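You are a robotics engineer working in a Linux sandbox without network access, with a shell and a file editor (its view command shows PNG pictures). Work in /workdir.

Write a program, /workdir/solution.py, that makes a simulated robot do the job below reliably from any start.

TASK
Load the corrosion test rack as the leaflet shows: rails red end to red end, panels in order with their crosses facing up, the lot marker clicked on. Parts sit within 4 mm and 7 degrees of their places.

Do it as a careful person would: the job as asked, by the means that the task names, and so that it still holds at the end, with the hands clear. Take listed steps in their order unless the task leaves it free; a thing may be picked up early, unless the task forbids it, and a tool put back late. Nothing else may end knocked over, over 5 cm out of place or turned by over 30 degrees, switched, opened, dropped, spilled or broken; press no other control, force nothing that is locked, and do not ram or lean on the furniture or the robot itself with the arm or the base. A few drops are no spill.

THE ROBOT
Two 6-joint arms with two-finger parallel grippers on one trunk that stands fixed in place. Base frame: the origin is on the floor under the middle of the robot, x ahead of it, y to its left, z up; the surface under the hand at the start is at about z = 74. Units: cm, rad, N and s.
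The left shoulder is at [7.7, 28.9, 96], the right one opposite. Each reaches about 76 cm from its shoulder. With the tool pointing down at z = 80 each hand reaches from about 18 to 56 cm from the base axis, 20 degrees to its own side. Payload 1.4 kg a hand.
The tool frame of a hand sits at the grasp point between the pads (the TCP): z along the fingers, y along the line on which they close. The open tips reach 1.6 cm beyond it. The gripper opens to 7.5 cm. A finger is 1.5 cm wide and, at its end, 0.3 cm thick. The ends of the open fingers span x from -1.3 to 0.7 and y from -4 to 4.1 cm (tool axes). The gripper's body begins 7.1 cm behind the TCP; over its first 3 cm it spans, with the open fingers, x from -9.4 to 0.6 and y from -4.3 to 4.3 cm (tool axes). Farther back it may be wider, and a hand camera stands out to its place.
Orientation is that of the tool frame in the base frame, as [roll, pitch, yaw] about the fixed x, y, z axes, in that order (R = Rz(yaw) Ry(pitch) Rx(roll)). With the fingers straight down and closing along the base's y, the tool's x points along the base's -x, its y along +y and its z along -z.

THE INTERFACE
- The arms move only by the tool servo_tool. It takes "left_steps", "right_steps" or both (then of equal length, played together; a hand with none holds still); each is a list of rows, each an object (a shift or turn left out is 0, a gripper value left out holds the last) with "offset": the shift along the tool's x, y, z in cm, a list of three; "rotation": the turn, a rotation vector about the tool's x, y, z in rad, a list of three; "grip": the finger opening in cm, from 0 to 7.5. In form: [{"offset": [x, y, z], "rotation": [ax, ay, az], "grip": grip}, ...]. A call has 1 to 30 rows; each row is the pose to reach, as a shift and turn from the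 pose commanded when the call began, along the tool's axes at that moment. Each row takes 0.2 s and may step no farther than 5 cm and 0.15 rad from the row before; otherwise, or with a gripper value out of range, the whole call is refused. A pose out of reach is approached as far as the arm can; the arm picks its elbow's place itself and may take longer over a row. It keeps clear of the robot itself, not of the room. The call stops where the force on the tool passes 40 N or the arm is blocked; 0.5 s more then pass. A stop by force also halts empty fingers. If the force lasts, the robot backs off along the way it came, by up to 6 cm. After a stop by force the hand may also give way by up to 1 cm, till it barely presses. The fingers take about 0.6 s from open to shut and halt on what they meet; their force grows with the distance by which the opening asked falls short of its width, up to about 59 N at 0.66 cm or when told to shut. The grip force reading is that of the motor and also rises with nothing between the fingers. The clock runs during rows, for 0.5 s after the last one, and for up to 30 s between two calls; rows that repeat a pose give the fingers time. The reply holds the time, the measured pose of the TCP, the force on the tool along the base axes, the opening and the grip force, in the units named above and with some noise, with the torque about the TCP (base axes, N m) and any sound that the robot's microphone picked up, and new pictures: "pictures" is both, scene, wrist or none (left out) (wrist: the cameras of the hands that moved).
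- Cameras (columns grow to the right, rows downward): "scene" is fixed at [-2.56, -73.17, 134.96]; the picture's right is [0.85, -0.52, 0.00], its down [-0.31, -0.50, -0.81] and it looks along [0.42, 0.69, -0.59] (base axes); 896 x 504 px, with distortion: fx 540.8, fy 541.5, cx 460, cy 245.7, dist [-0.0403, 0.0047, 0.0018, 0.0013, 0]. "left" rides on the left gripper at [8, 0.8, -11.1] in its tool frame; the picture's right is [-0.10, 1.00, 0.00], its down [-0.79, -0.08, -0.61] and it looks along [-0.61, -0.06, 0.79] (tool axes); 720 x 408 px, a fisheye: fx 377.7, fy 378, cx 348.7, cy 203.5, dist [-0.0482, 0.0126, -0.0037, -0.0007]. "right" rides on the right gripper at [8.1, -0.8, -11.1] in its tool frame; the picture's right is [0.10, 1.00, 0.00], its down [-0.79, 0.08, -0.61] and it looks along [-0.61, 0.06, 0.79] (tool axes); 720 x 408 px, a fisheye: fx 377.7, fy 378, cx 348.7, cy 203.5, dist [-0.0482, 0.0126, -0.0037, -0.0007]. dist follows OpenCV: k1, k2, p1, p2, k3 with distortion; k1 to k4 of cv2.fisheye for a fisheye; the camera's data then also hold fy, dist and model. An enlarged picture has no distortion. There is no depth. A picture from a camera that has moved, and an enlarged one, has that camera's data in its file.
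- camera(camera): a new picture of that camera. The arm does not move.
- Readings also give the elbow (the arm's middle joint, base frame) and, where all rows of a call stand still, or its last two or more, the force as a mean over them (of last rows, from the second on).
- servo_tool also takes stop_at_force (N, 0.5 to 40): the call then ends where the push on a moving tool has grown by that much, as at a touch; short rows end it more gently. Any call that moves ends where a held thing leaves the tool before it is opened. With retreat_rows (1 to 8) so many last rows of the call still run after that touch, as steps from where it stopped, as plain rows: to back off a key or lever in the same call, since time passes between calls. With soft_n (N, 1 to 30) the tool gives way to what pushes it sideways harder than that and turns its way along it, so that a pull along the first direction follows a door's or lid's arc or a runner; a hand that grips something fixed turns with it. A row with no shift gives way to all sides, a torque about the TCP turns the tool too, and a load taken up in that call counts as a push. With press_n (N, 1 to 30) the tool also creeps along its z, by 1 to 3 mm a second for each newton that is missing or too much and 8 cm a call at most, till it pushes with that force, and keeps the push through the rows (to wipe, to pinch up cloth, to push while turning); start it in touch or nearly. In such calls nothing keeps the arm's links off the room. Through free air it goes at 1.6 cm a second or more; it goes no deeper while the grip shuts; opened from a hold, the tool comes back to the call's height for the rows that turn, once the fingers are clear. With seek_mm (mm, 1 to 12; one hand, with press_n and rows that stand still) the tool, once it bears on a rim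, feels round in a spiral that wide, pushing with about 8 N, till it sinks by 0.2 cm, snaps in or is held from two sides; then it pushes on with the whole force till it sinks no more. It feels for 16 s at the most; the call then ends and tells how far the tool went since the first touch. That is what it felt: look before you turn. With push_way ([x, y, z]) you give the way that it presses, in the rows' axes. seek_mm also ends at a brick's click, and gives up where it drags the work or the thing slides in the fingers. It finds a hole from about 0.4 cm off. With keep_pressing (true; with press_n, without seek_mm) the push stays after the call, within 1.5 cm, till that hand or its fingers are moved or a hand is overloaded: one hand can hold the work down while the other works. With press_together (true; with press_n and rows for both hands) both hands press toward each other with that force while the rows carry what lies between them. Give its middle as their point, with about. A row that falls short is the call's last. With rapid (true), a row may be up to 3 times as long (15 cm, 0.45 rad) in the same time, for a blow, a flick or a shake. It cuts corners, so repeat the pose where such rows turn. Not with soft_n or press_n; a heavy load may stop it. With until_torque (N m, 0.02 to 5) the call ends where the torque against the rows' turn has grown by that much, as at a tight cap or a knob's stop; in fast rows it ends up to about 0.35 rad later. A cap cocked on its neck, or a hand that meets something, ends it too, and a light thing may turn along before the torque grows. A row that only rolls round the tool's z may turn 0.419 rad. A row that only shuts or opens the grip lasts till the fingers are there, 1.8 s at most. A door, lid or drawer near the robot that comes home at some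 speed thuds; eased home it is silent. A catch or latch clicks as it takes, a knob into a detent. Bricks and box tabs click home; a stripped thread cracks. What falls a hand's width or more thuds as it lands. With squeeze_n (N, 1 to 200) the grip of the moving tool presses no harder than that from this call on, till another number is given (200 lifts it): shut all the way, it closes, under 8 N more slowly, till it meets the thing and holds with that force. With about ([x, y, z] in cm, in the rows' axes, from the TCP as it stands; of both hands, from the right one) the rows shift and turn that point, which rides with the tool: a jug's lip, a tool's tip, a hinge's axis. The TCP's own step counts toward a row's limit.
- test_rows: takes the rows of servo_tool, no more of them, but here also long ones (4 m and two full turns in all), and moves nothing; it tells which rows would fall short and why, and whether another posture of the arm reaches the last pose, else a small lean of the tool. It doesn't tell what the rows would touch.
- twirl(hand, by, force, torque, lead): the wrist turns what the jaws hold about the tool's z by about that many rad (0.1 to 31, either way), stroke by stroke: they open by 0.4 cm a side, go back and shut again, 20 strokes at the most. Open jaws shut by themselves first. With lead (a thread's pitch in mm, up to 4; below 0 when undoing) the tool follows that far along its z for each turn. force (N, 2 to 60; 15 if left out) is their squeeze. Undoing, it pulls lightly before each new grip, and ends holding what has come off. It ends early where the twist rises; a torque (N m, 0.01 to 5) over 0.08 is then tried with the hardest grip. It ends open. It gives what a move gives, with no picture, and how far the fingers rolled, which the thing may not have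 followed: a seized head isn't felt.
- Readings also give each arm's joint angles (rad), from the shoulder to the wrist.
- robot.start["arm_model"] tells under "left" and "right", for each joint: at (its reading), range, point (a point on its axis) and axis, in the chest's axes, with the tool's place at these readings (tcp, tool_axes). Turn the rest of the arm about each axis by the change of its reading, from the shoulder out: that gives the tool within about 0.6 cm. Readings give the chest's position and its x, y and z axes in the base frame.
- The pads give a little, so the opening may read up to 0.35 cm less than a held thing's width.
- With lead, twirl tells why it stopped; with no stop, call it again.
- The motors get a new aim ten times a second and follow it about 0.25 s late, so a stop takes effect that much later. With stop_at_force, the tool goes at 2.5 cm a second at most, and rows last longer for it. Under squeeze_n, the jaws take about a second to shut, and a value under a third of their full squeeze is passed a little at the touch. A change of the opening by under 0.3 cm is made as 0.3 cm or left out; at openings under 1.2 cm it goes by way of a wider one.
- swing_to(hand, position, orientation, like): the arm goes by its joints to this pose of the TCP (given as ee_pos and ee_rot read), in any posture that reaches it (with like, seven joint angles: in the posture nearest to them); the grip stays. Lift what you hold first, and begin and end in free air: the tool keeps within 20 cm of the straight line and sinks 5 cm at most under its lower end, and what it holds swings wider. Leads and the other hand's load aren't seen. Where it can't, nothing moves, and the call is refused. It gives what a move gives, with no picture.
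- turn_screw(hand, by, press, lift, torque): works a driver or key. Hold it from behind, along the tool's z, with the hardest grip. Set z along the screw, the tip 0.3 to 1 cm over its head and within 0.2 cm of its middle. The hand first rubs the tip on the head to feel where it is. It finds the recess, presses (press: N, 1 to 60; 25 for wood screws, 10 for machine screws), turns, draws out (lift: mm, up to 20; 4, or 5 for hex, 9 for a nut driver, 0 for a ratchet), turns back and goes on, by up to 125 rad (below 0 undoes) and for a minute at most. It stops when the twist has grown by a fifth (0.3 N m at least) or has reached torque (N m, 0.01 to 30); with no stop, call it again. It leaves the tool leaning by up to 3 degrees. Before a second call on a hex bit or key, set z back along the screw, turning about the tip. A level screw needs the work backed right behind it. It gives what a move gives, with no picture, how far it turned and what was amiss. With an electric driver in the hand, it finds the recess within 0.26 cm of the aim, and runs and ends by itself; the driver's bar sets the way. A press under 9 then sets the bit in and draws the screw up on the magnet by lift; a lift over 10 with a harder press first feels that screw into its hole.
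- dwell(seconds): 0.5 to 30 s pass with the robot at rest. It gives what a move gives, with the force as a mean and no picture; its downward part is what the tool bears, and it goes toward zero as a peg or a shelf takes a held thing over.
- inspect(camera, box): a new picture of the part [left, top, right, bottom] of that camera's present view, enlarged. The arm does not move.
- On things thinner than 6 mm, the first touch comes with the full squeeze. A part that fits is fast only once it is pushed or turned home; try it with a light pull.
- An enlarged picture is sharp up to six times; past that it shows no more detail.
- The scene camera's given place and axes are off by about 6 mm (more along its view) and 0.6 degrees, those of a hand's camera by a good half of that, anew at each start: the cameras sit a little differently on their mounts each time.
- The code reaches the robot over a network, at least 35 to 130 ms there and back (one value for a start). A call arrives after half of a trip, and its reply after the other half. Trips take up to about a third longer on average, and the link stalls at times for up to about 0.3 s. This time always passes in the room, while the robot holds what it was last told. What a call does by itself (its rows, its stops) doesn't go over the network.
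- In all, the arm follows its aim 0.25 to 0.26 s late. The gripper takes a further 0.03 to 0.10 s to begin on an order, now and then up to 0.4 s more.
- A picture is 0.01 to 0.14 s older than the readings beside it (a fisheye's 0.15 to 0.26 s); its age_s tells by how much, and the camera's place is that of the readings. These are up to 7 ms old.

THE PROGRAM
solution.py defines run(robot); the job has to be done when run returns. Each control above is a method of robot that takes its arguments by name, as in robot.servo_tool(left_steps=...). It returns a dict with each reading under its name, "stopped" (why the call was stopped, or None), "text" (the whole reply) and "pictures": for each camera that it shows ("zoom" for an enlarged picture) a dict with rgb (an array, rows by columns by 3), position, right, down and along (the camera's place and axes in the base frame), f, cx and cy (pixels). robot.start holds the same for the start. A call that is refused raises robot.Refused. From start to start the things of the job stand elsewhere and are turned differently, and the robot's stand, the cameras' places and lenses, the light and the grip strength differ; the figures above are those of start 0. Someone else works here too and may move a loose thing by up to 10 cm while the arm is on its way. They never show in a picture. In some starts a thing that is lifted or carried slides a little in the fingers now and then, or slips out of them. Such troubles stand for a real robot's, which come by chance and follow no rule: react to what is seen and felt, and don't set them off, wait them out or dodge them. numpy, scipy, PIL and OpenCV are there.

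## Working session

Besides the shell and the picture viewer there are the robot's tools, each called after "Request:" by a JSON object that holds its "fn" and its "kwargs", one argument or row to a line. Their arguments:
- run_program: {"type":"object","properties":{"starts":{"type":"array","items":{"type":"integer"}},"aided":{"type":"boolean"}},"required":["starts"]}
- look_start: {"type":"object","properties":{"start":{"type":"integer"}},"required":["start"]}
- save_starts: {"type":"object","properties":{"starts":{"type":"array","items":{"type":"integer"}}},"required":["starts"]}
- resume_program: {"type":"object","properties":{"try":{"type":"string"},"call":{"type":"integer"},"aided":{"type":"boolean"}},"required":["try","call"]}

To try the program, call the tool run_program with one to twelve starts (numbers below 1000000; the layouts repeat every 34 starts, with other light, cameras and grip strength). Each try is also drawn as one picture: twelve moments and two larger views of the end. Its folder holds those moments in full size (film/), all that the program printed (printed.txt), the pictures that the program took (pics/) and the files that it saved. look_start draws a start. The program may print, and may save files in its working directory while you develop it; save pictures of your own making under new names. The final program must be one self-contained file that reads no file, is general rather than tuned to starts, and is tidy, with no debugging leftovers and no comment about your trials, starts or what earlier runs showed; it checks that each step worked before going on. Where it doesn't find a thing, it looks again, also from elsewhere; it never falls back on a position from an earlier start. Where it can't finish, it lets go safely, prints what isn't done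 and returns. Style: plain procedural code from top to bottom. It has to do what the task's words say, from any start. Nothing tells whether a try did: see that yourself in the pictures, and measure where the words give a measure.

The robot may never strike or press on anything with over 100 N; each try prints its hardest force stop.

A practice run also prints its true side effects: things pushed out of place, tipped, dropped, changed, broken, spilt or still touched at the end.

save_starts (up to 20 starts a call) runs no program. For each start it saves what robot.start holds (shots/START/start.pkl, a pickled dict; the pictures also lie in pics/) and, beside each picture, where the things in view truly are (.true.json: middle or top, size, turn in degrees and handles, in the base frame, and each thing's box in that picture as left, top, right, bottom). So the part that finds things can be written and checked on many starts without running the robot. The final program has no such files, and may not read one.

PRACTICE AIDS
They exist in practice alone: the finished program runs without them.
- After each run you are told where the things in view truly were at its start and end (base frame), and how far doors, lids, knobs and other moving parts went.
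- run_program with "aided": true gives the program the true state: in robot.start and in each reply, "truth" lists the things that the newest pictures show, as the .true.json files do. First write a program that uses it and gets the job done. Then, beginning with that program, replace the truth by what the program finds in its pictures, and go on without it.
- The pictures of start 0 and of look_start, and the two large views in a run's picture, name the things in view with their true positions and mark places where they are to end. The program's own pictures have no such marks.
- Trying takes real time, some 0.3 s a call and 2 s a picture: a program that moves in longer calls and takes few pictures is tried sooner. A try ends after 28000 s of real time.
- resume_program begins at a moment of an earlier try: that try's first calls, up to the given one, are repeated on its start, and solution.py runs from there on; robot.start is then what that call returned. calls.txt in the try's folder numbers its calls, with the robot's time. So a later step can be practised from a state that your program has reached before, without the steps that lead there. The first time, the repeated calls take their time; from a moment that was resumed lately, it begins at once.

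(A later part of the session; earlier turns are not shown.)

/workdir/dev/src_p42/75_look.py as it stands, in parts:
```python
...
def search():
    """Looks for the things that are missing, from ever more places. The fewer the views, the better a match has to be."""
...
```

View /workdir/runs/053_start394/film.png

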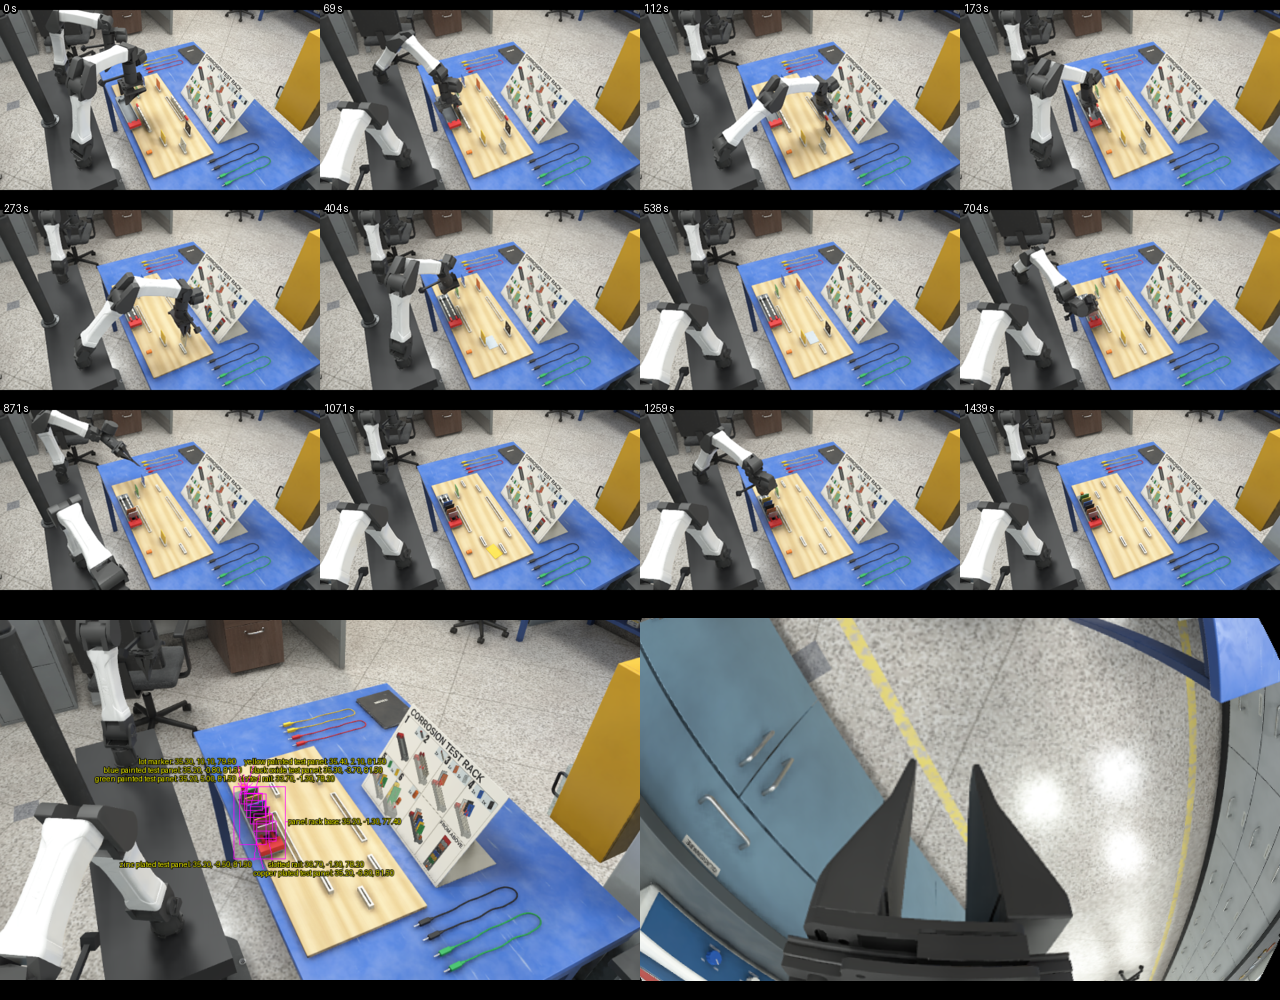

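```bash
cd /workdir; for s in 385 386 389 391 392 394 397 398; do echo $s $(wc -c < runs/053_start$s/printed.txt); done; ls runs/053_start394/film; ls runs/053_start394/pics/*.png | sed 's/.*_//' | sort | uniq -c; cat dev/dbg.py
```

```text
385 0
386 0
389 0
391 0
392 0
394 0
397 0
398 0
00_0s.png
01_69s.png
02_112s.png
03_173s.png
04_273s.png
05_404s.png
06_538s.png
07_704s.png
08_871s.png
09_1071s.png
10_1259s.png
11_1439s.png
     72 left.png
    115 right.png
      9 scene.png
     69 zoom.png
import pickle as _pk, time as _tm
np.set_printoptions(precision=2, suppress=True, linewidth=200)
_LOG = {}
def log(*a, reply=None):
    if 'f' not in _LOG: _LOG['f'] = open('log.txt', 'a'); _LOG['n'] = 0
    if reply is not None:
        _LOG['t'] = reply.get('time', _LOG.get('t', 0))
        extra = [l for l in reply.get('text', '').split('\n') if l.split(':')[0].replace('left_', '').replace('right_', '') not in ('time', 'ee_pos', 'ee_rot', 'wrist_force', 'wrist_torque', 'opening', 'gripper_force', 'joint angles', 'elbow', 'chest position', 'chest axes', 'mean force', '') and 'joints allow' not in l]
        if extra: a = a + ('TEXT', ' | '.join(extra)[:400])
    print('%6.1f' % _LOG.get('t', 0), *[round(float(x), 2) if isinstance(x, (float, np.floating)) else x for x in a], file=_LOG['f'], flush=True)
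def snap(tag, view):
    _LOG['n'] = _LOG.get('n', 0) + 1
    im = view['rgb'][:, :, ::-1].copy()
    st = RANDOM.bit_generator.state
    for movers, col in (([t for t in THINGS.values() if not t['hand']], (0, 255, 0)), ([t for t in THINGS.values() if t['hand']], (255, 0, 255))):
        if movers:
            for u in project(view, visible_edges(view, movers)[0]): cv2.circle(im, (int(u[0] * 16 + .5), int(u[1] * 16 + .5)), 8, col, -1, cv2.LINE_AA, 4)
    cv2.imwrite('s%03d.jpg' % _LOG['n'], im)
    strip = lambda d: {k: v for k, v in d.items() if k not in ('shape', 'smooth', 'maps', 'colours', 'robot', 'rgb')}
    _pk.dump(dict(arms=ARMS, state={k: (strip(v) if k == 'scene' else v) for k, v in STATE.items() if k != 'robot'}, things={n: strip(t) for n, t in THINGS.items()}, view=strip(view), png=cv2.imencode('.png', view['rgb'])[1]), open('s%03d.pkl' % _LOG['n'], 'wb'))
    log(' snap', _LOG['n'], tag, view['camera'], 'cpu', _tm.process_time(), 'wall', _tm.time() - _LOG.setdefault('w', _tm.time()))
def report():
    for n, t in THINGS.items(): log('THING', n, middle_of(t), turn_of(t['pose']) * 57.3, t['sure'], t['votes'])
def accuracy(name):
    T = _LOG.get('truth')
    if not T or 'base' not in THINGS or name == 'base': return
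    t = THINGS[name]
    mid = lambda t: apply(t['pose'], [(t['shape']['points'].min(0) + t['shape']['points'].max(0)) / 2])[0]
    key = 'rail' if name in RAILS else name + ' ' if name in PANELS else name
    c = [np.array(x['centre']) for x in T if key in x['name'] and 'plug' not in x['name'] and 'lead' not in x['name']]
    b = [np.array(x['centre']) for x in T if 'rack base' in x['name']]
    if c and b:
        c = min(c, key=lambda p: norm(p - mid(t)))
        err = (mid(t) - mid(THINGS['base']) - 0.05 * Z) - (c - b[0])
        log('  ACC', name, err, 'tool', err @ tool_pose(t['hand'])[:3, :3], 'baseerr', mid(THINGS['base']) - b[0])
class _Robot:
    def __init__(self, r): self._r = r; self.start = r.start; self.Refused = r.Refused
    def __getattr__(self, k):
        def call(**a):
            r = getattr(self._r, k)(**a)
            if k == 'camera' and r.get('truth'): _LOG['truth'] = r['truth']['things'] if isinstance(r['truth'], dict) else r['truth']
            return r
        return call
_run = run
def run(robot):
    import resource
    try: _run(_Robot(robot))
    finally: log('RSS', resource.getrusage(resource.RUSAGE_SELF).ru_maxrss // 1024, 'cpu', _tm.process_time())
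```

```bash
cd /workdir; cat > dev/mm.py <<'E'
import sys,glob,re,cv2,numpy as np
run,t0,t1=sys.argv[1],float(sys.argv[2]),float(sys.argv[3]); step=int(sys.argv[4]) if len(sys.argv)>4 else 1
kinds=sys.argv[5].split(',') if len(sys.argv)>5 else ['left','right','scene','zoom']
T={int(l.split()[0]):float(l.split()[1]) for l in open(f'runs/{run}/calls.txt')}
ims=[]
for f in sorted(glob.glob(f'runs/{run}/pics/*.png')):
    n,k=re.search(r'(\d+)_(\w+)\.png',f).groups(); n=int(n)
    if t0<=T.get(n,0)<=t1 and k in kinds: ims.append((n,k,f))
ims=ims[::step][:30]
out=[]
for n,k,f in ims:
    im=cv2.resize(cv2.imread(f),(320,182),interpolation=cv2.INTER_AREA)
    for c,w in (((0,0,0),3),((0,255,255),1)): cv2.putText(im,f'{n} {k} {T.get(n,0):.0f}s',(3,14),0,.5,c,w)
    out.append(im)
while len(out)%5: out.append(np.zeros((182,320,3),np.uint8))
cv2.imwrite('my/m.png',np.vstack([np.hstack(out[i:i+5]) for i in range(0,len(out),5)]));print(len(ims))
E
python3 dev/mm.py 053_start394 255 640 1 left,right,scene
```

```text
30
```

View /workdir/my/m.png

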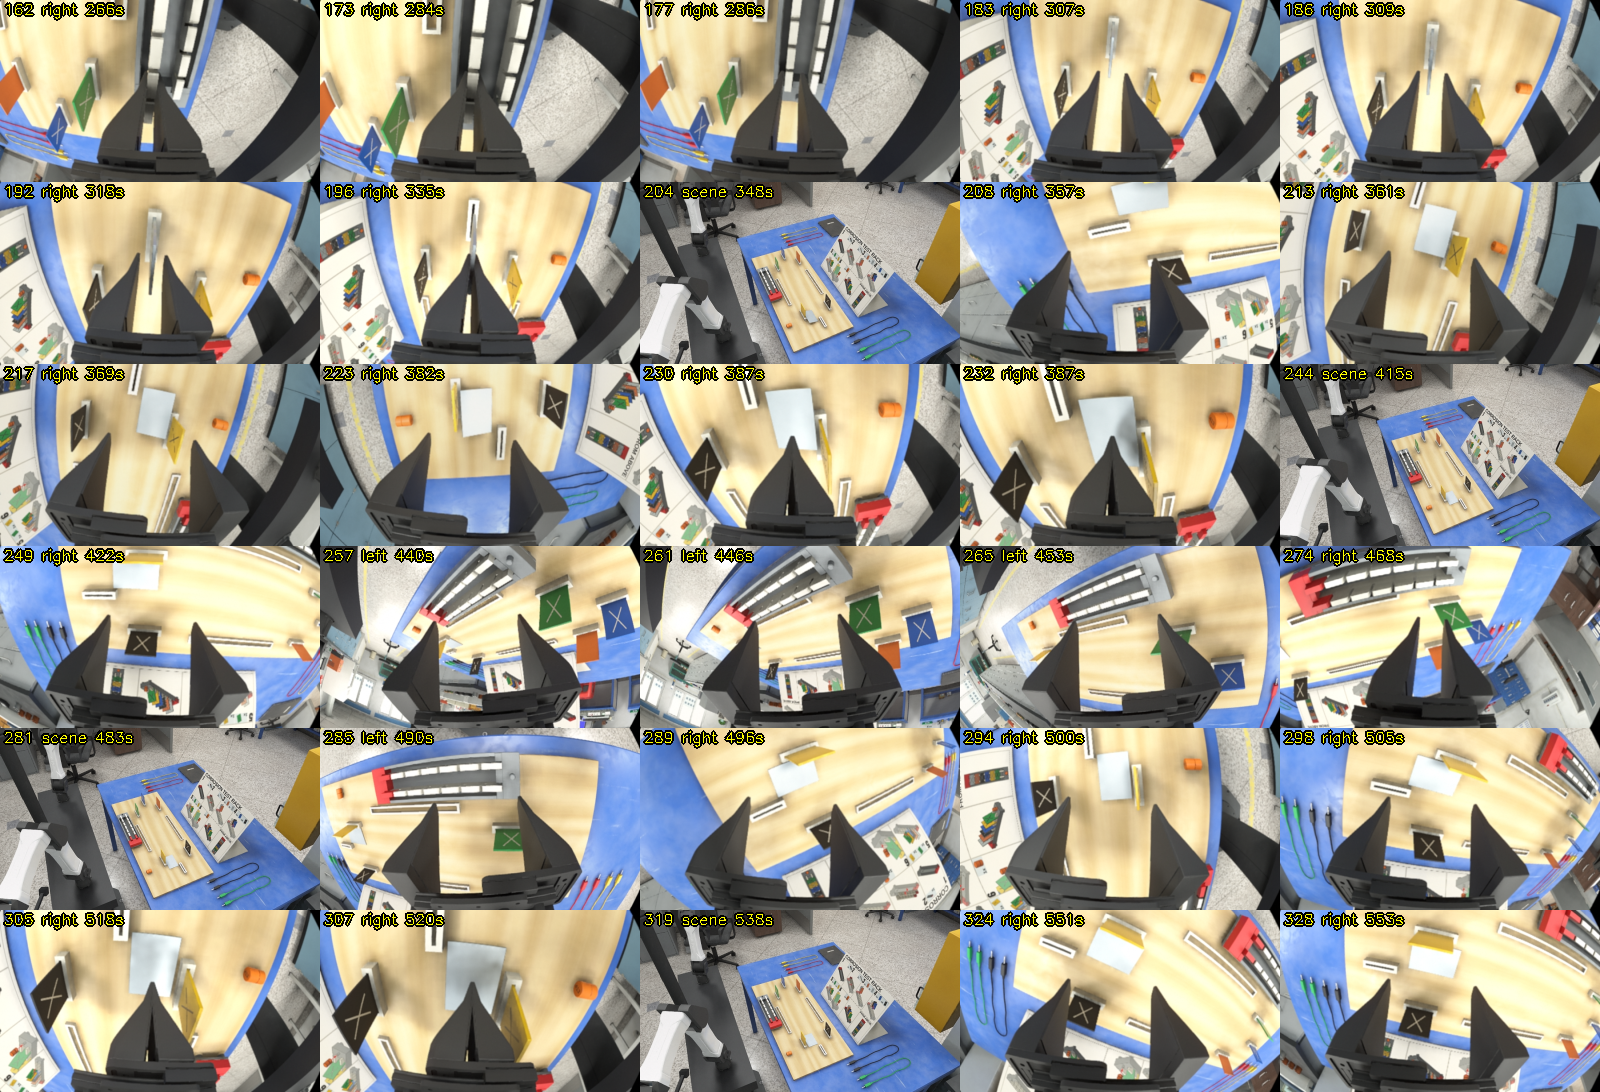

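Request:
{"fn": "run_program", "kwargs": {
  "starts": [378,379,380,381,382,383,384,387,388,390]
}}

```text
start 378: the program ran to its end; ended at 753 s after 504 calls; force stops 0; side effects: none; picture: runs/054_start378/film.png
truly, at the start (base frame, cm): panel rack base middle [36.7, -19.0, 77.4], turned -90.0 degrees; slotted rail middle [27.2, -19.0, 76.7], turned -90.0 degrees; slotted rail middle [46.2, -19.0, 76.7], turned 90.0 degrees; zinc plated test panel middle [37.8, -46.0, 78.9], turned -180.0 degrees; copper plated test panel middle [44.6, 0.0, 78.9], turned 0.0 degrees; black oxide test panel middle [44.8, -38.0, 78.9], turned -180.0 degrees; blue painted test panel middle [37.6, 8.0, 78.9], turned -180.0 degrees; yellow painted test panel middle [30.8, -38.0, 78.9], turned 0.0 degrees; green painted test panel middle [30.6, 0.0, 78.9], turned -180.0 degrees; lot marker middle [25.0, -45.2, 76.1], turned 155.0 degrees; corrosion test kit board middle [34.7, -19.0, 75.3], turned -90.0 degrees; red banana plug middle [45.2, 19.5, 74.6], turned -90.0 degrees; leaflet middle [65.3, -17.3, 87.3], turned -82.0 degrees; red banana plug middle [45.2, 23.5, 74.6], turned -90.0 degrees; yellow banana plug middle [45.2, 28.0, 74.6], turned -90.0 degrees; yellow banana plug middle [45.2, 32.0, 74.6], turned -90.0 degrees
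truly, at the end (base frame, cm): panel rack base middle [36.7, -19.0, 77.4], turned -90.0 degrees; slotted rail middle [35.2, -19.0, 78.2], turned -90.0 degrees; slotted rail middle [38.1, -19.0, 78.2], turned -90.0 degrees; zinc plated test panel middle [36.6, -10.8, 81.5], turned -90.0 degrees; copper plated test panel middle [36.7, -13.7, 81.5], turned -90.0 degrees; black oxide test panel middle [36.6, -16.6, 81.5], turned -90.0 degrees; blue painted test panel middle [36.7, -19.5, 81.5], turned -90.0 degrees; yellow painted test panel middle [36.7, -22.4, 81.5], turned -90.0 degrees; green painted test panel middle [36.8, -25.3, 81.5], turned -90.0 degrees; lot marker middle [36.7, -30.4, 79.9], turned -92.0 degrees; yellow banana plug middle [45.2, 32.0, 74.6], turned -90.0 degrees; yellow banana plug middle [45.2, 28.0, 74.6], turned -90.0 degrees

start 379: the program ran to its end; ended at 837 s after 513 calls; force stops 0; side effects: none; picture: runs/054_start379/film.png
truly, at the start (base frame, cm): panel rack base middle [42.2, -8.7, 77.4], turned -89.0 degrees; slotted rail middle [35.6, -10.8, 76.7], turned 95.0 degrees; slotted rail middle [51.7, -8.4, 76.7], turned 91.0 degrees; zinc plated test panel middle [43.9, -35.6, 78.9], turned -179.0 degrees; copper plated test panel middle [49.8, 10.5, 78.9], turned 1.0 degrees; black oxide test panel middle [50.7, -27.5, 78.9], turned -179.0 degrees; blue painted test panel middle [42.6, 18.4, 78.9], turned -179.0 degrees; yellow painted test panel middle [36.7, -27.8, 78.9], turned 1.0 degrees; green painted test panel middle [35.8, 10.2, 78.9], turned -179.0 degrees; lot marker middle [29.5, -34.6, 76.1], turned -53.0 degrees; black banana plug middle [50.2, -47.5, 74.6], turned -90.0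 degrees; red banana plug middle [50.2, 29.5, 74.6], turned -90.0 degrees; black banana plug middle [50.2, -51.5, 74.6], turned -90.0 degrees; green banana plug middle [50.2, -56.0, 74.6], turned -90.0 degrees; red banana plug middle [50.2, 33.5, 74.6], turned -90.0 degrees; corrosion test kit board middle [40.2, -8.7, 75.3], turned -89.0 degrees
truly, at the end (base frame, cm): panel rack base middle [42.2, -8.9, 77.4], turned -88.0 degrees; slotted rail middle [40.8, -9.0, 78.2], turned -88.0 degrees; slotted rail middle [43.8, -8.9, 78.2], turned -88.0 degrees; zinc plated test panel middle [42.2, -0.8, 81.5], turned -88.0 degrees; copper plated test panel middle [42.1, -3.7, 81.5], turned -88.0 degrees; black oxide test panel middle [42.1, -6.6, 81.5], turned -88.0 degrees; blue painted test panel middle [42.3, -9.5, 81.5], turned -88.0 degrees; yellow painted test panel middle [42.3, -12.4, 81.5], turned -88.0 degrees; green painted test panel middle [42.4, -15.3, 81.5], turned -88.0 degrees; lot marker middle [42.6, -20.3, 79.9], turned -112.0 degrees

start 380: the program ran to its end; ended at 823 s after 535 calls; force stops 0; side effects: none; picture: runs/054_start380/film.png
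truly, at the start (base frame, cm): panel rack base middle [46.6, -13.3, 77.4], turned -91.0 degrees; slotted rail middle [37.1, -13.2, 76.7], turned -91.0 degrees; slotted rail middle [56.1, -13.4, 76.7], turned 89.0 degrees; zinc plated test panel middle [47.3, -40.3, 78.9], turned 179.0 degrees; copper plated test panel middle [54.9, 5.6, 78.9], turned -1.0 degrees; black oxide test panel middle [54.4, -32.4, 78.9], turned 179.0 degrees; blue painted test panel middle [48.0, 13.7, 78.9], turned 179.0 degrees; yellow painted test panel middle [40.4, -32.2, 78.9], turned -1.0 degrees; green painted test panel middle [40.9, 5.8, 78.9], turned 179.0 degrees; lot marker middle [26.0, -22.9, 74.9], turned -149.0 degrees; corrosion test kit board middle [44.6, -13.2, 75.3], turned -91.0 degrees; red banana plug middle [55.2, 24.5, 74.6], turned -90.0 degrees
truly, at the end (base frame, cm): panel rack base middle [46.6, -13.2, 77.4], turned -91.0 degrees; slotted rail middle [48.2, -13.3, 78.2], turned -91.0 degrees; slotted rail middle [45.1, -13.3, 78.2], turned -91.0 degrees; zinc plated test panel middle [46.7, -5.0, 81.5], turned -91.0 degrees; copper plated test panel middle [46.8, -7.9, 81.5], turned -91.0 degrees; black oxide test panel middle [46.6, -10.8, 81.5], turned -91.0 degrees; blue painted test panel middle [46.7, -13.7, 81.5], turned -91.0 degrees; yellow painted test panel middle [46.6, -16.6, 81.5], turned -91.0 degrees; green painted test panel middle [46.8, -19.5, 81.5], turned -91.0 degrees; lot marker middle [46.5, -24.6, 79.9], turned -28.0 degrees; black banana plug middle [55.2, -56.5, 74.6], turned -90.0 degrees; black banana plug middle [55.2, -52.5, 74.6], turned -90.0 degrees; green banana plug middle [55.2, -61.0, 74.6], turned -90.0 degrees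; green banana plug middle [55.2, -65.0, 74.6], turned -90.0 degrees

start 381: the program ran to its end; ended at 796 s after 521 calls; force stops 0; side effects: none; picture: runs/054_start381/film.png
truly, at the start (base frame, cm): panel rack base middle [39.8, -24.0, 77.4], turned -92.0 degrees; slotted rail middle [27.9, -18.7, 76.7], turned -91.0 degrees; slotted rail middle [49.8, -18.9, 76.7], turned 91.0 degrees; zinc plated test panel middle [37.9, -45.9, 78.9], turned 179.0 degrees; copper plated test panel middle [45.8, -0.1, 78.9], turned -1.0 degrees; black oxide test panel middle [45.1, -38.1, 78.9], turned 179.0 degrees; blue painted test panel middle [39.0, 8.1, 78.9], turned 179.0 degrees; yellow painted test panel middle [31.1, -37.8, 78.9], turned -1.0 degrees; green painted test panel middle [31.8, 0.2, 78.9], turned 179.0 degrees; lot marker middle [24.4, -45.7, 76.1], turned -124.0 degrees; corrosion test kit board middle [35.4, -18.9, 75.3], turned -91.0 degrees; red banana plug middle [45.2, 19.5, 74.6], turned -90.0 degrees; leaflet middle [65.4, -9.8, 87.3], turned -94.0 degrees; red banana plug middle [45.2, 23.5, 74.6], turned -90.0 degrees; yellow banana plug middle [45.2, 28.0, 74.6], turned -90.0 degrees; yellow banana plug middle [45.2, 32.0, 74.6], turned -90.0 degrees
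truly, at the end (base frame, cm): panel rack base middle [40.0, -24.0, 77.4], turned -92.0 degrees; slotted rail middle [38.5, -24.0, 78.2], turned -92.0 degrees; slotted rail middle [41.5, -24.1, 78.2], turned -92.0 degrees; zinc plated test panel middle [40.3, -15.8, 81.5], turned -92.0 degrees; copper plated test panel middle [40.2, -18.7, 81.5], turned -92.0 degrees; black oxide test panel middle [40.0, -21.6, 81.5], turned -92.0 degrees; blue painted test panel middle [39.9, -24.5, 81.5], turned -92.0 degrees; yellow painted test panel middle [39.9, -27.4, 81.5], turned -92.0 degrees; green painted test panel middle [39.8, -30.3, 81.5], turned -92.0 degrees; lot marker middle [39.6, -35.4, 79.9], turned -125.0 degrees; yellow banana plug middle [45.2, 32.0, 74.6], turned -90.0 degrees; yellow banana plug middle [45.2, 28.0, 74.6], turned -90.0 degrees

start 382: the program ran to its end; ended at 744 s after 496 calls; force stops 0; side effects: none; picture: runs/054_start382/film.png
truly, at the start (base frame, cm): panel rack base middle [49.2, -17.5, 77.4], turned -95.0 degrees; slotted rail middle [37.3, -19.0, 76.7], turned -89.0 degrees; slotted rail middle [56.3, -18.8, 76.7], turned 91.0 degrees; zinc plated test panel middle [48.2, -45.9, 78.9], turned -179.0 degrees; copper plated test panel middle [54.6, 0.2, 78.9], turned 1.0 degrees; black oxide test panel middle [55.1, -37.8, 78.9], turned -179.0 degrees; blue painted test panel middle [47.4, 8.1, 78.9], turned -179.0 degrees; yellow painted test panel middle [41.1, -38.0, 78.9], turned 1.0 degrees; green painted test panel middle [40.6, 0.0, 78.9], turned -179.0 degrees; lot marker middle [41.1, -44.7, 76.1], turned 55.0 degrees; yellow banana plug middle [55.2, 32.0, 74.6], turned -90.0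 degrees; yellow banana plug middle [55.2, 28.0, 74.6], turned -90.0 degrees; red banana plug middle [55.2, 23.5, 74.6], turned -90.0 degrees; black banana plug middle [55.2, -57.5, 74.6], turned -90.0 degrees; red banana plug middle [55.2, 19.5, 74.6], turned -90.0 degrees; black banana plug middle [55.2, -61.5, 74.6], turned -90.0 degrees
truly, at the end (base frame, cm): panel rack base middle [49.3, -17.5, 77.4], turned -94.0 degrees; slotted rail middle [50.7, -17.7, 78.2], turned -94.0 degrees; slotted rail middle [47.8, -17.5, 78.2], turned -94.0 degrees; zinc plated test panel middle [49.9, -9.4, 81.5], turned -94.0 degrees; copper plated test panel middle [49.7, -12.3, 81.5], turned -94.0 degrees; black oxide test panel middle [49.5, -15.2, 81.5], turned -94.0 degrees; blue painted test panel middle [49.4, -18.1, 81.5], turned -94.0 degrees; yellow painted test panel middle [49.1, -20.9, 81.5], turned -94.0 degrees; green painted test panel middle [48.8, -23.8, 81.5], turned -94.0 degrees; lot marker middle [48.4, -28.9, 79.9], turned -95.0 degrees; black banana plug middle [55.2, -57.5, 74.6], turned -90.0 degrees; black banana plug middle [55.2, -61.5, 74.6], turned -90.0 degrees; green banana plug middle [55.2, -66.0, 74.6], turned -90.0 degrees

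start 383: the program ran to its end; ended at 682 s after 467 calls; force stops 0; side effects: none; picture: runs/054_start383/film.png
truly, at the start (base frame, cm): panel rack base middle [42.5, -13.8, 77.4], turned -92.0 degrees; slotted rail middle [33.0, -13.5, 76.7], turned -92.0 degrees; slotted rail middle [54.7, -9.5, 76.7], turned -87.0 degrees; zinc plated test panel middle [42.6, -40.9, 78.9], turned 178.0 degrees; copper plated test panel middle [51.1, 4.9, 78.9], turned -2.0 degrees; black oxide test panel middle [49.9, -33.1, 78.9], turned 178.0 degrees; blue painted test panel middle [44.3, 13.1, 78.9], turned 178.0 degrees; yellow painted test panel middle [35.9, -32.6, 78.9], turned -2.0 degrees; green painted test panel middle [37.1, 5.3, 78.9], turned 178.0 degrees; lot marker middle [26.0, -47.0, 76.1], turned -74.0 degrees; corrosion test kit board middle [40.5, -13.8, 75.3], turned -92.0 degrees; red banana plug middle [50.2, 24.5, 74.6], turned -90.0 degrees; red banana plug middle [50.2, 28.5, 74.6], turned -90.0 degrees; yellow banana plug middle [50.2, 33.0, 74.6], turned -90.0 degrees; yellow banana plug middle [50.2, 37.0, 74.6], turned -90.0 degrees
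truly, at the end (base frame, cm): panel rack base middle [42.6, -13.8, 77.4], turned -91.0 degrees; slotted rail middle [41.1, -13.7, 78.2], turned -91.0 degrees; slotted rail middle [44.1, -13.8, 78.2], turned -91.0 degrees; zinc plated test panel middle [42.8, -5.6, 81.5], turned -91.0 degrees; copper plated test panel middle [42.9, -8.5, 81.5], turned -91.0 degrees; black oxide test panel middle [42.7, -11.4, 81.5], turned -91.0 degrees; blue painted test panel middle [42.7, -14.3, 81.5], turned -91.0 degrees; yellow painted test panel middle [42.5, -17.2, 81.5], turned -91.0 degrees; green painted test panel middle [42.6, -20.1, 81.5], turned -91.0 degrees; lot marker middle [42.3, -25.2, 79.9], turned -137.0 degrees; yellow banana plug middle [50.2, 37.0, 74.6], turned -90.0 degrees; yellow banana plug middle [50.2, 33.0, 74.6], turned -90.0 degrees

start 384: the program ran to its end; ended at 843 s after 553 calls; force stops 0; side effects: none; picture: runs/054_start384/film.png
truly, at the start (base frame, cm): panel rack base middle [42.3, -15.0, 77.4], turned -89.0 degrees; slotted rail middle [32.8, -15.2, 76.7], turned -89.0 degrees; slotted rail middle [51.8, -14.8, 76.7], turned 91.0 degrees; zinc plated test panel middle [43.8, -42.0, 78.9], turned -179.0 degrees; copper plated test panel middle [50.0, 4.2, 78.9], turned 1.0 degrees; black oxide test panel middle [50.7, -33.8, 78.9], turned -179.0 degrees; blue painted test panel middle [42.8, 12.0, 78.9], turned -179.0 degrees; yellow painted test panel middle [36.7, -34.1, 78.9], turned 1.0 degrees; green painted test panel middle [36.0, 3.9, 78.9], turned -179.0 degrees; lot marker middle [31.1, -47.5, 76.1], turned 3.0 degrees; black banana plug middle [50.2, -52.5, 74.6], turned -90.0 degrees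; black banana plug middle [50.2, -56.5, 74.6], turned -90.0 degrees; corrosion test kit board middle [40.3, -15.0, 75.3], turned -89.0 degrees; green banana plug middle [50.2, -61.0, 74.6], turned -90.0 degrees; green banana plug middle [50.2, -65.0, 74.6], turned -90.0 degrees; red banana plug middle [50.2, 24.5, 74.6], turned -90.0 degrees
truly, at the end (base frame, cm): panel rack base middle [42.3, -15.1, 77.4], turned -89.0 degrees; slotted rail middle [40.8, -15.2, 78.2], turned -89.0 degrees; slotted rail middle [43.9, -15.1, 78.2], turned -89.0 degrees; zinc plated test panel middle [42.2, -6.9, 81.5], turned -89.0 degrees; copper plated test panel middle [42.3, -9.8, 81.5], turned -89.0 degrees; black oxide test panel middle [42.3, -12.7, 81.5], turned -89.0 degrees; blue painted test panel middle [42.4, -15.6, 81.5], turned -89.0 degrees; yellow painted test panel middle [42.4, -18.5, 81.5], turned -89.0 degrees; green painted test panel middle [42.4, -21.4, 81.5], turned -89.0 degrees; lot marker middle [42.6, -26.5, 79.9], turned -106.0 degrees; black banana plug middle [50.2, -56.5, 74.6], turned -90.0 degrees; black banana plug middle [50.2, -52.5, 74.6], turned -90.0 degrees; green banana plug middle [50.2, -61.0, 74.6], turned -90.0 degrees; green banana plug middle [50.2, -65.0, 74.6], turned -90.0 degrees; yellow banana plug middle [50.2, 37.0, 74.6], turned -90.0 degrees; yellow banana plug middle [50.2, 33.0, 74.6], turned -90.0 degrees

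start 387: the program ran to its end; ended at 1033 s after 644 calls; force stops 0; side effects: none; picture: runs/054_start387/film.png
truly, at the start (base frame, cm): panel rack base middle [42.7, -13.0, 77.4], turned -88.0 degrees; slotted rail middle [35.1, -22.1, 76.7], turned 97.0 degrees; slotted rail middle [50.4, -19.2, 76.7], turned 92.0 degrees; zinc plated test panel middle [42.7, -46.5, 78.9], turned -178.0 degrees; copper plated test panel middle [48.4, -0.3, 78.9], turned 2.0 degrees; black oxide test panel middle [49.5, -38.3, 78.9], turned -178.0 degrees; blue painted test panel middle [41.2, 7.5, 78.9], turned -178.0 degrees; yellow painted test panel middle [35.5, -38.7, 78.9], turned 2.0 degrees; green painted test panel middle [34.4, -0.7, 78.9], turned -178.0 degrees; lot marker middle [23.1, -20.0, 76.1], turned 171.0 degrees; corrosion test kit board middle [38.9, -19.6, 75.3], turned -88.0 degrees; red banana plug middle [50.2, 23.5, 74.6], turned -90.0 degrees; red banana plug middle [50.2, 19.5, 74.6], turned -90.0 degrees; yellow banana plug middle [50.2, 28.0, 74.6], turned -90.0 degrees; yellow banana plug middle [50.2, 32.0, 74.6], turned -90.0 degrees; red test lead middle [65.6, 21.5, 74.3]
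truly, at the end (base frame, cm): panel rack base middle [42.6, -13.0, 77.4], turned -88.0 degrees; slotted rail middle [44.1, -13.0, 78.2], turned -88.0 degrees; slotted rail middle [41.1, -13.1, 78.2], turned -88.0 degrees; zinc plated test panel middle [42.3, -4.9, 81.5], turned -88.0 degrees; copper plated test panel middle [42.5, -7.8, 81.5], turned -88.0 degrees; black oxide test panel middle [42.6, -10.7, 81.5], turned -88.0 degrees; blue painted test panel middle [42.8, -13.6, 81.5], turned -88.0 degrees; yellow painted test panel middle [42.8, -16.5, 81.5], turned -88.0 degrees; green painted test panel middle [43.1, -19.3, 81.5], turned -88.0 degrees; lot marker middle [43.1, -24.4, 79.9], turned -91.0 degrees; black banana plug middle [50.2, -57.5, 74.6], turned -90.0 degrees; black banana plug middle [50.2, -61.5, 74.6], turned -90.0 degrees; green banana plug middle [50.2, -66.0, 74.6], turned -90.0 degrees; green banana plug middle [50.2, -70.0, 74.6], turned -90.0 degrees

start 388: the program ran to its end; ended at 787 s after 527 calls; force stops 0; side effects: none; picture: runs/054_start388/film.png
truly, at the start (base frame, cm): panel rack base middle [46.5, -14.0, 77.4], turned -90.0 degrees; slotted rail middle [37.0, -14.0, 76.7], turned -90.0 degrees; slotted rail middle [56.0, -14.0, 76.7], turned 90.0 degrees; zinc plated test panel middle [47.5, -41.0, 78.9], turned 180.0 degrees; copper plated test panel middle [54.5, 5.0, 78.9], turned 0.0 degrees; black oxide test panel middle [54.5, -33.0, 78.9], turned 180.0 degrees; blue painted test panel middle [47.5, 13.0, 78.9], turned 180.0 degrees; yellow painted test panel middle [40.5, -33.0, 78.9], turned 0.0 degrees; green painted test panel middle [40.5, 5.0, 78.9], turned 180.0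 degrees; lot marker middle [37.8, -44.7, 76.1], turned -10.0 degrees; red banana plug middle [55.2, 24.5, 74.6], turned -90.0 degrees; corrosion test kit board middle [44.5, -14.0, 75.3], turned -90.0 degrees; red banana plug middle [55.2, 28.5, 74.6], turned -90.0 degrees; yellow banana plug middle [55.2, 33.0, 74.6], turned -90.0 degrees; black banana plug middle [55.2, -52.5, 74.6], turned -90.0 degrees; black banana plug middle [55.2, -56.5, 74.6], turned -90.0 degrees
truly, at the end (base frame, cm): panel rack base middle [46.5, -14.1, 77.4], turned -90.0 degrees; slotted rail middle [48.1, -14.1, 78.2], turned -90.0 degrees; slotted rail middle [45.1, -14.1, 78.2], turned -90.0 degrees; zinc plated test panel middle [46.5, -5.9, 81.5], turned -90.0 degrees; copper plated test panel middle [46.7, -8.8, 81.5], turned -90.0 degrees; black oxide test panel middle [46.6, -11.7, 81.5], turned -90.0 degrees; blue painted test panel middle [46.7, -14.6, 81.5], turned -90.0 degrees; yellow painted test panel middle [46.5, -17.5, 81.5], turned -90.0 degrees; green painted test panel middle [46.5, -20.4, 81.5], turned -90.0 degrees; lot marker middle [46.6, -25.5, 79.9], turned -116.0 degrees; black banana plug middle [55.2, -56.5, 74.6], turned -90.0 degrees; black banana plug middle [55.2, -52.5, 74.6], turned -90.0 degrees; green banana plug middle [55.2, -61.0, 74.6], turned -90.0 degrees; green banana plug middle [55.2, -65.0, 74.6], turned -90.0 degrees

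start 390: the program ran to its end; ended at 773 s after 512 calls; force stops 0; side effects: none; picture: runs/054_start390/film.png
truly, at the start (base frame, cm): panel rack base middle [46.4, -17.4, 77.4], turned -99.0 degrees; slotted rail middle [37.2, -13.4, 76.7], turned -93.0 degrees; slotted rail middle [56.2, -14.4, 76.7], turned 87.0 degrees; zinc plated test panel middle [46.3, -40.9, 78.9], turned 177.0 degrees; copper plated test panel middle [55.7, 4.6, 78.9], turned -3.0 degrees; black oxide test panel middle [53.7, -33.3, 78.9], turned 177.0 degrees; blue painted test panel middle [49.1, 13.0, 78.9], turned 177.0 degrees; yellow painted test panel middle [39.7, -32.6, 78.9], turned -3.0 degrees; green painted test panel middle [41.7, 5.4, 78.9], turned 177.0 degrees; lot marker middle [32.4, -47.7, 76.1], turned 2.0 degrees; corrosion test kit board middle [44.7, -13.8, 75.3], turned -93.0 degrees; red banana plug middle [55.2, 24.5, 74.6], turned -90.0 degrees; red banana plug middle [55.2, 28.5, 74.6], turned -90.0 degrees; black banana plug middle [55.2, -52.5, 74.6], turned -90.0 degrees; black banana plug middle [55.2, -56.5, 74.6], turned -90.0 degrees; yellow banana plug middle [55.2, 33.0, 74.6], turned -90.0 degrees
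truly, at the end (base frame, cm): panel rack base middle [46.3, -17.5, 77.4], turned -99.0 degrees; slotted rail middle [47.9, -17.8, 78.2], turned -99.0 degrees; slotted rail middle [44.9, -17.3, 78.2], turned -99.0 degrees; zinc plated test panel middle [47.7, -9.4, 81.5], turned -99.0 degrees; copper plated test panel middle [47.4, -12.3, 81.5], turned -99.0 degrees; black oxide test panel middle [46.7, -15.1, 81.5], turned -99.0 degrees; blue painted test panel middle [46.3, -18.0, 81.5], turned -99.0 degrees; yellow painted test panel middle [46.0, -20.9, 81.5], turned -99.0 degrees; green painted test panel middle [45.4, -23.7, 81.5], turned -99.0 degrees; lot marker middle [44.6, -28.8, 79.9], turned -115.0 degrees
```

```bash
cd /workdir; for d in runs/05[1-4]_start*; do echo $d calls $(wc -l < $d/calls.txt) printed $(wc -c < $d/printed.txt) scene $(ls $d/pics/*scene.png | sed 's/.*\///;s/_.*//' | tr '\n' ' '); done; grep -n "look('scene')" src/*.py
```

```text
runs/051_start359 calls 510 printed 0 scene 000 015 556
runs/051_start361 calls 732 printed 0 scene 000 016 049 785
runs/051_start362 calls 516 printed 0 scene 000 016 562
runs/051_start365 calls 503 printed 0 scene 000 016 549
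runs/051_start366 calls 505 printed 0 scene 000 016 478 550
runs/051_start367 calls 494 printed 0 scene 000 016 110 540
runs/051_start368 calls 456 printed 0 scene 000 016 500
runs/051_start369 calls 531 printed 0 scene 000 016 580
runs/052_start370 calls 564 printed 0 scene 000 016 611
runs/052_start371 calls 463 printed 0 scene 000 016 508
runs/052_start372 calls 507 printed 0 scene 000 016 554
runs/052_start373 calls 554 printed 0 scene 000 016 048 078 598
runs/052_start374 calls 492 printed 0 scene 000 016 538
runs/052_start375 calls 507 printed 0 scene 000 016 023 553
runs/052_start376 calls 469 printed 0 scene 000 016 513
runs/052_start377 calls 498 printed 0 scene 000 016 545
runs/053_start385 calls 481 printed 0 scene 000 016 524
runs/053_start386 calls 500 printed 0 scene 000 016 546
runs/053_start389 calls 524 printed 0 scene 000 016 500 569
runs/053_start391 calls 522 printed 0 scene 000 016 568
runs/053_start392 calls 722 printed 0 scene 000 016 775
runs/053_start394 calls 902 printed 0 scene 000 016 204 244 281 319 356 708 957
runs/053_start397 calls 578 printed 0 scene 000 016 626
runs/053_start398 calls 752 printed 0 scene 000 016 807
runs/054_start378 calls 504 printed 0 scene 000 016 549
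runs/054_start379 calls 513 printed 0 scene 000 016 559
runs/054_start380 calls 535 printed 0 scene 000 016 047 582
runs/054_start381 calls 521 printed 0 scene 000 016 568
runs/054_start382 calls 496 printed 0 scene 000 016 542
runs/054_start383 calls 467 printed 0 scene 000 016 510
runs/054_start384 calls 553 printed 0 scene 000 016 359 601
runs/054_start387 calls 644 printed 0 scene 000 016 418 695
runs/054_start388 calls 527 printed 0 scene 000 016 575
runs/054_start390 calls 512 printed 0 scene 000 016 557
src/75_look.py:252:    scene = look('scene')
src/75_look.py:299:    views = [view for view in views if view['fisheye']] + [look('scene')]
src/80_job.py:379:    views = close_up(look('scene'), middle_of(THINGS['base']) + 3 * Z, 15)
```

```bash
cd /workdir; cat > dev/m2.py <<'E'
import sys,glob,re,cv2,numpy as np
rows=[]
for a in sys.argv[2:]:
    run,n0=a.split(':'); n0=int(n0)
    P=[(int(re.search(r'(\d+)_\w+\.png',f).group(1)),re.search(r'\d+_(\w+)\.png',f.split('/')[-1]).group(1),f) for f in sorted(glob.glob(f'runs/{run}/pics/*.png'))]
    H=[p for p in P if p[1] in('left','right')]
    sel=[p for p in H if p[0]<n0][-3:]+[p for p in P if p[0]==n0 and p[1]=='scene']+[p for p in H if p[0]>n0][:1]
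    out=[]
    for n,k,f in sel:
        im=cv2.resize(cv2.imread(f),(384,218),interpolation=cv2.INTER_AREA)
        for c,w in (((0,0,0),3),((0,255,255),1)): cv2.putText(im,f'{run[-3:]} pic {n} {k}',(3,14),0,.5,c,w)
        out.append(im)
    rows.append(np.hstack(out))
cv2.imwrite(sys.argv[1],np.vstack(rows))
E
python3 dev/m2.py my/ma.png 054_start380:47 054_start384:359 054_start387:418 053_start389:500 053_start394:708
python3 dev/m2.py my/mb.png 051_start361:49 051_start366:478 051_start367:110 052_start373:48 052_start373:78 052_start375:23
cat > dev/fin.py <<'E'
import numpy as np
E={378:(-90,[36.7,-19.0,35.2,-19.0,38.1,-19.0,36.6,-10.8,36.7,-13.7,36.6,-16.6,36.7,-19.5,36.7,-22.4,36.8,-25.3,36.7,-30.4]),
379:(-88,[42.2,-8.9,40.8,-9.0,43.8,-8.9,42.2,-0.8,42.1,-3.7,42.1,-6.6,42.3,-9.5,42.3,-12.4,42.4,-15.3,42.6,-20.3]),
380:(-91,[46.6,-13.2,48.2,-13.3,45.1,-13.3,46.7,-5.0,46.8,-7.9,46.6,-10.8,46.7,-13.7,46.6,-16.6,46.8,-19.5,46.5,-24.6]),
381:(-92,[40.0,-24.0,38.5,-24.0,41.5,-24.1,40.3,-15.8,40.2,-18.7,40.0,-21.6,39.9,-24.5,39.9,-27.4,39.8,-30.3,39.6,-35.4]),
382:(-94,[49.3,-17.5,50.7,-17.7,47.8,-17.5,49.9,-9.4,49.7,-12.3,49.5,-15.2,49.4,-18.1,49.1,-20.9,48.8,-23.8,48.4,-28.9]),
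383:(-91,[42.6,-13.8,41.1,-13.7,44.1,-13.8,42.8,-5.6,42.9,-8.5,42.7,-11.4,42.7,-14.3,42.5,-17.2,42.6,-20.1,42.3,-25.2]),
384:(-89,[42.3,-15.1,40.8,-15.2,43.9,-15.1,42.2,-6.9,42.3,-9.8,42.3,-12.7,42.4,-15.6,42.4,-18.5,42.4,-21.4,42.6,-26.5]),
387:(-88,[42.6,-13.0,44.1,-13.0,41.1,-13.1,42.3,-4.9,42.5,-7.8,42.6,-10.7,42.8,-13.6,42.8,-16.5,43.1,-19.3,43.1,-24.4]),
388:(-90,[46.5,-14.1,48.1,-14.1,45.1,-14.1,46.5,-5.9,46.7,-8.8,46.6,-11.7,46.7,-14.6,46.5,-17.5,46.5,-20.4,46.6,-25.5]),
390:(-99,[46.3,-17.5,47.9,-17.8,44.9,-17.3,47.7,-9.4,47.4,-12.3,46.7,-15.1,46.3,-18.0,46.0,-20.9,45.4,-23.7,44.6,-28.8])}
for s,(yaw,v) in E.items():
    p=np.array(v).reshape(-1,2); a=np.radians(yaw); d=(p[1:]-p[0])@np.array([[np.cos(a),-np.sin(a)],[np.sin(a),np.cos(a)]])
    w=np.array([(0,1.5*np.sign(d[0,1])),(0,1.5*np.sign(d[1,1]))]+[(-8.18+2.897*k,0) for k in range(6)]+[(11.4,0)])
    print(s,'worst mm %.1f'%(10*np.linalg.norm(d-w,axis=1).max()))
E
python3 dev/fin.py; cmp solution.py runs/054_start390/solution.py && echo same file
```

```text
378 worst mm 1.0
379 worst mm 3.0
380 worst mm 3.1
381 worst mm 0.8
382 worst mm 1.6
383 worst mm 2.1
384 worst mm 1.0
387 worst mm 2.8
388 worst mm 2.0
390 worst mm 2.7
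same file
```

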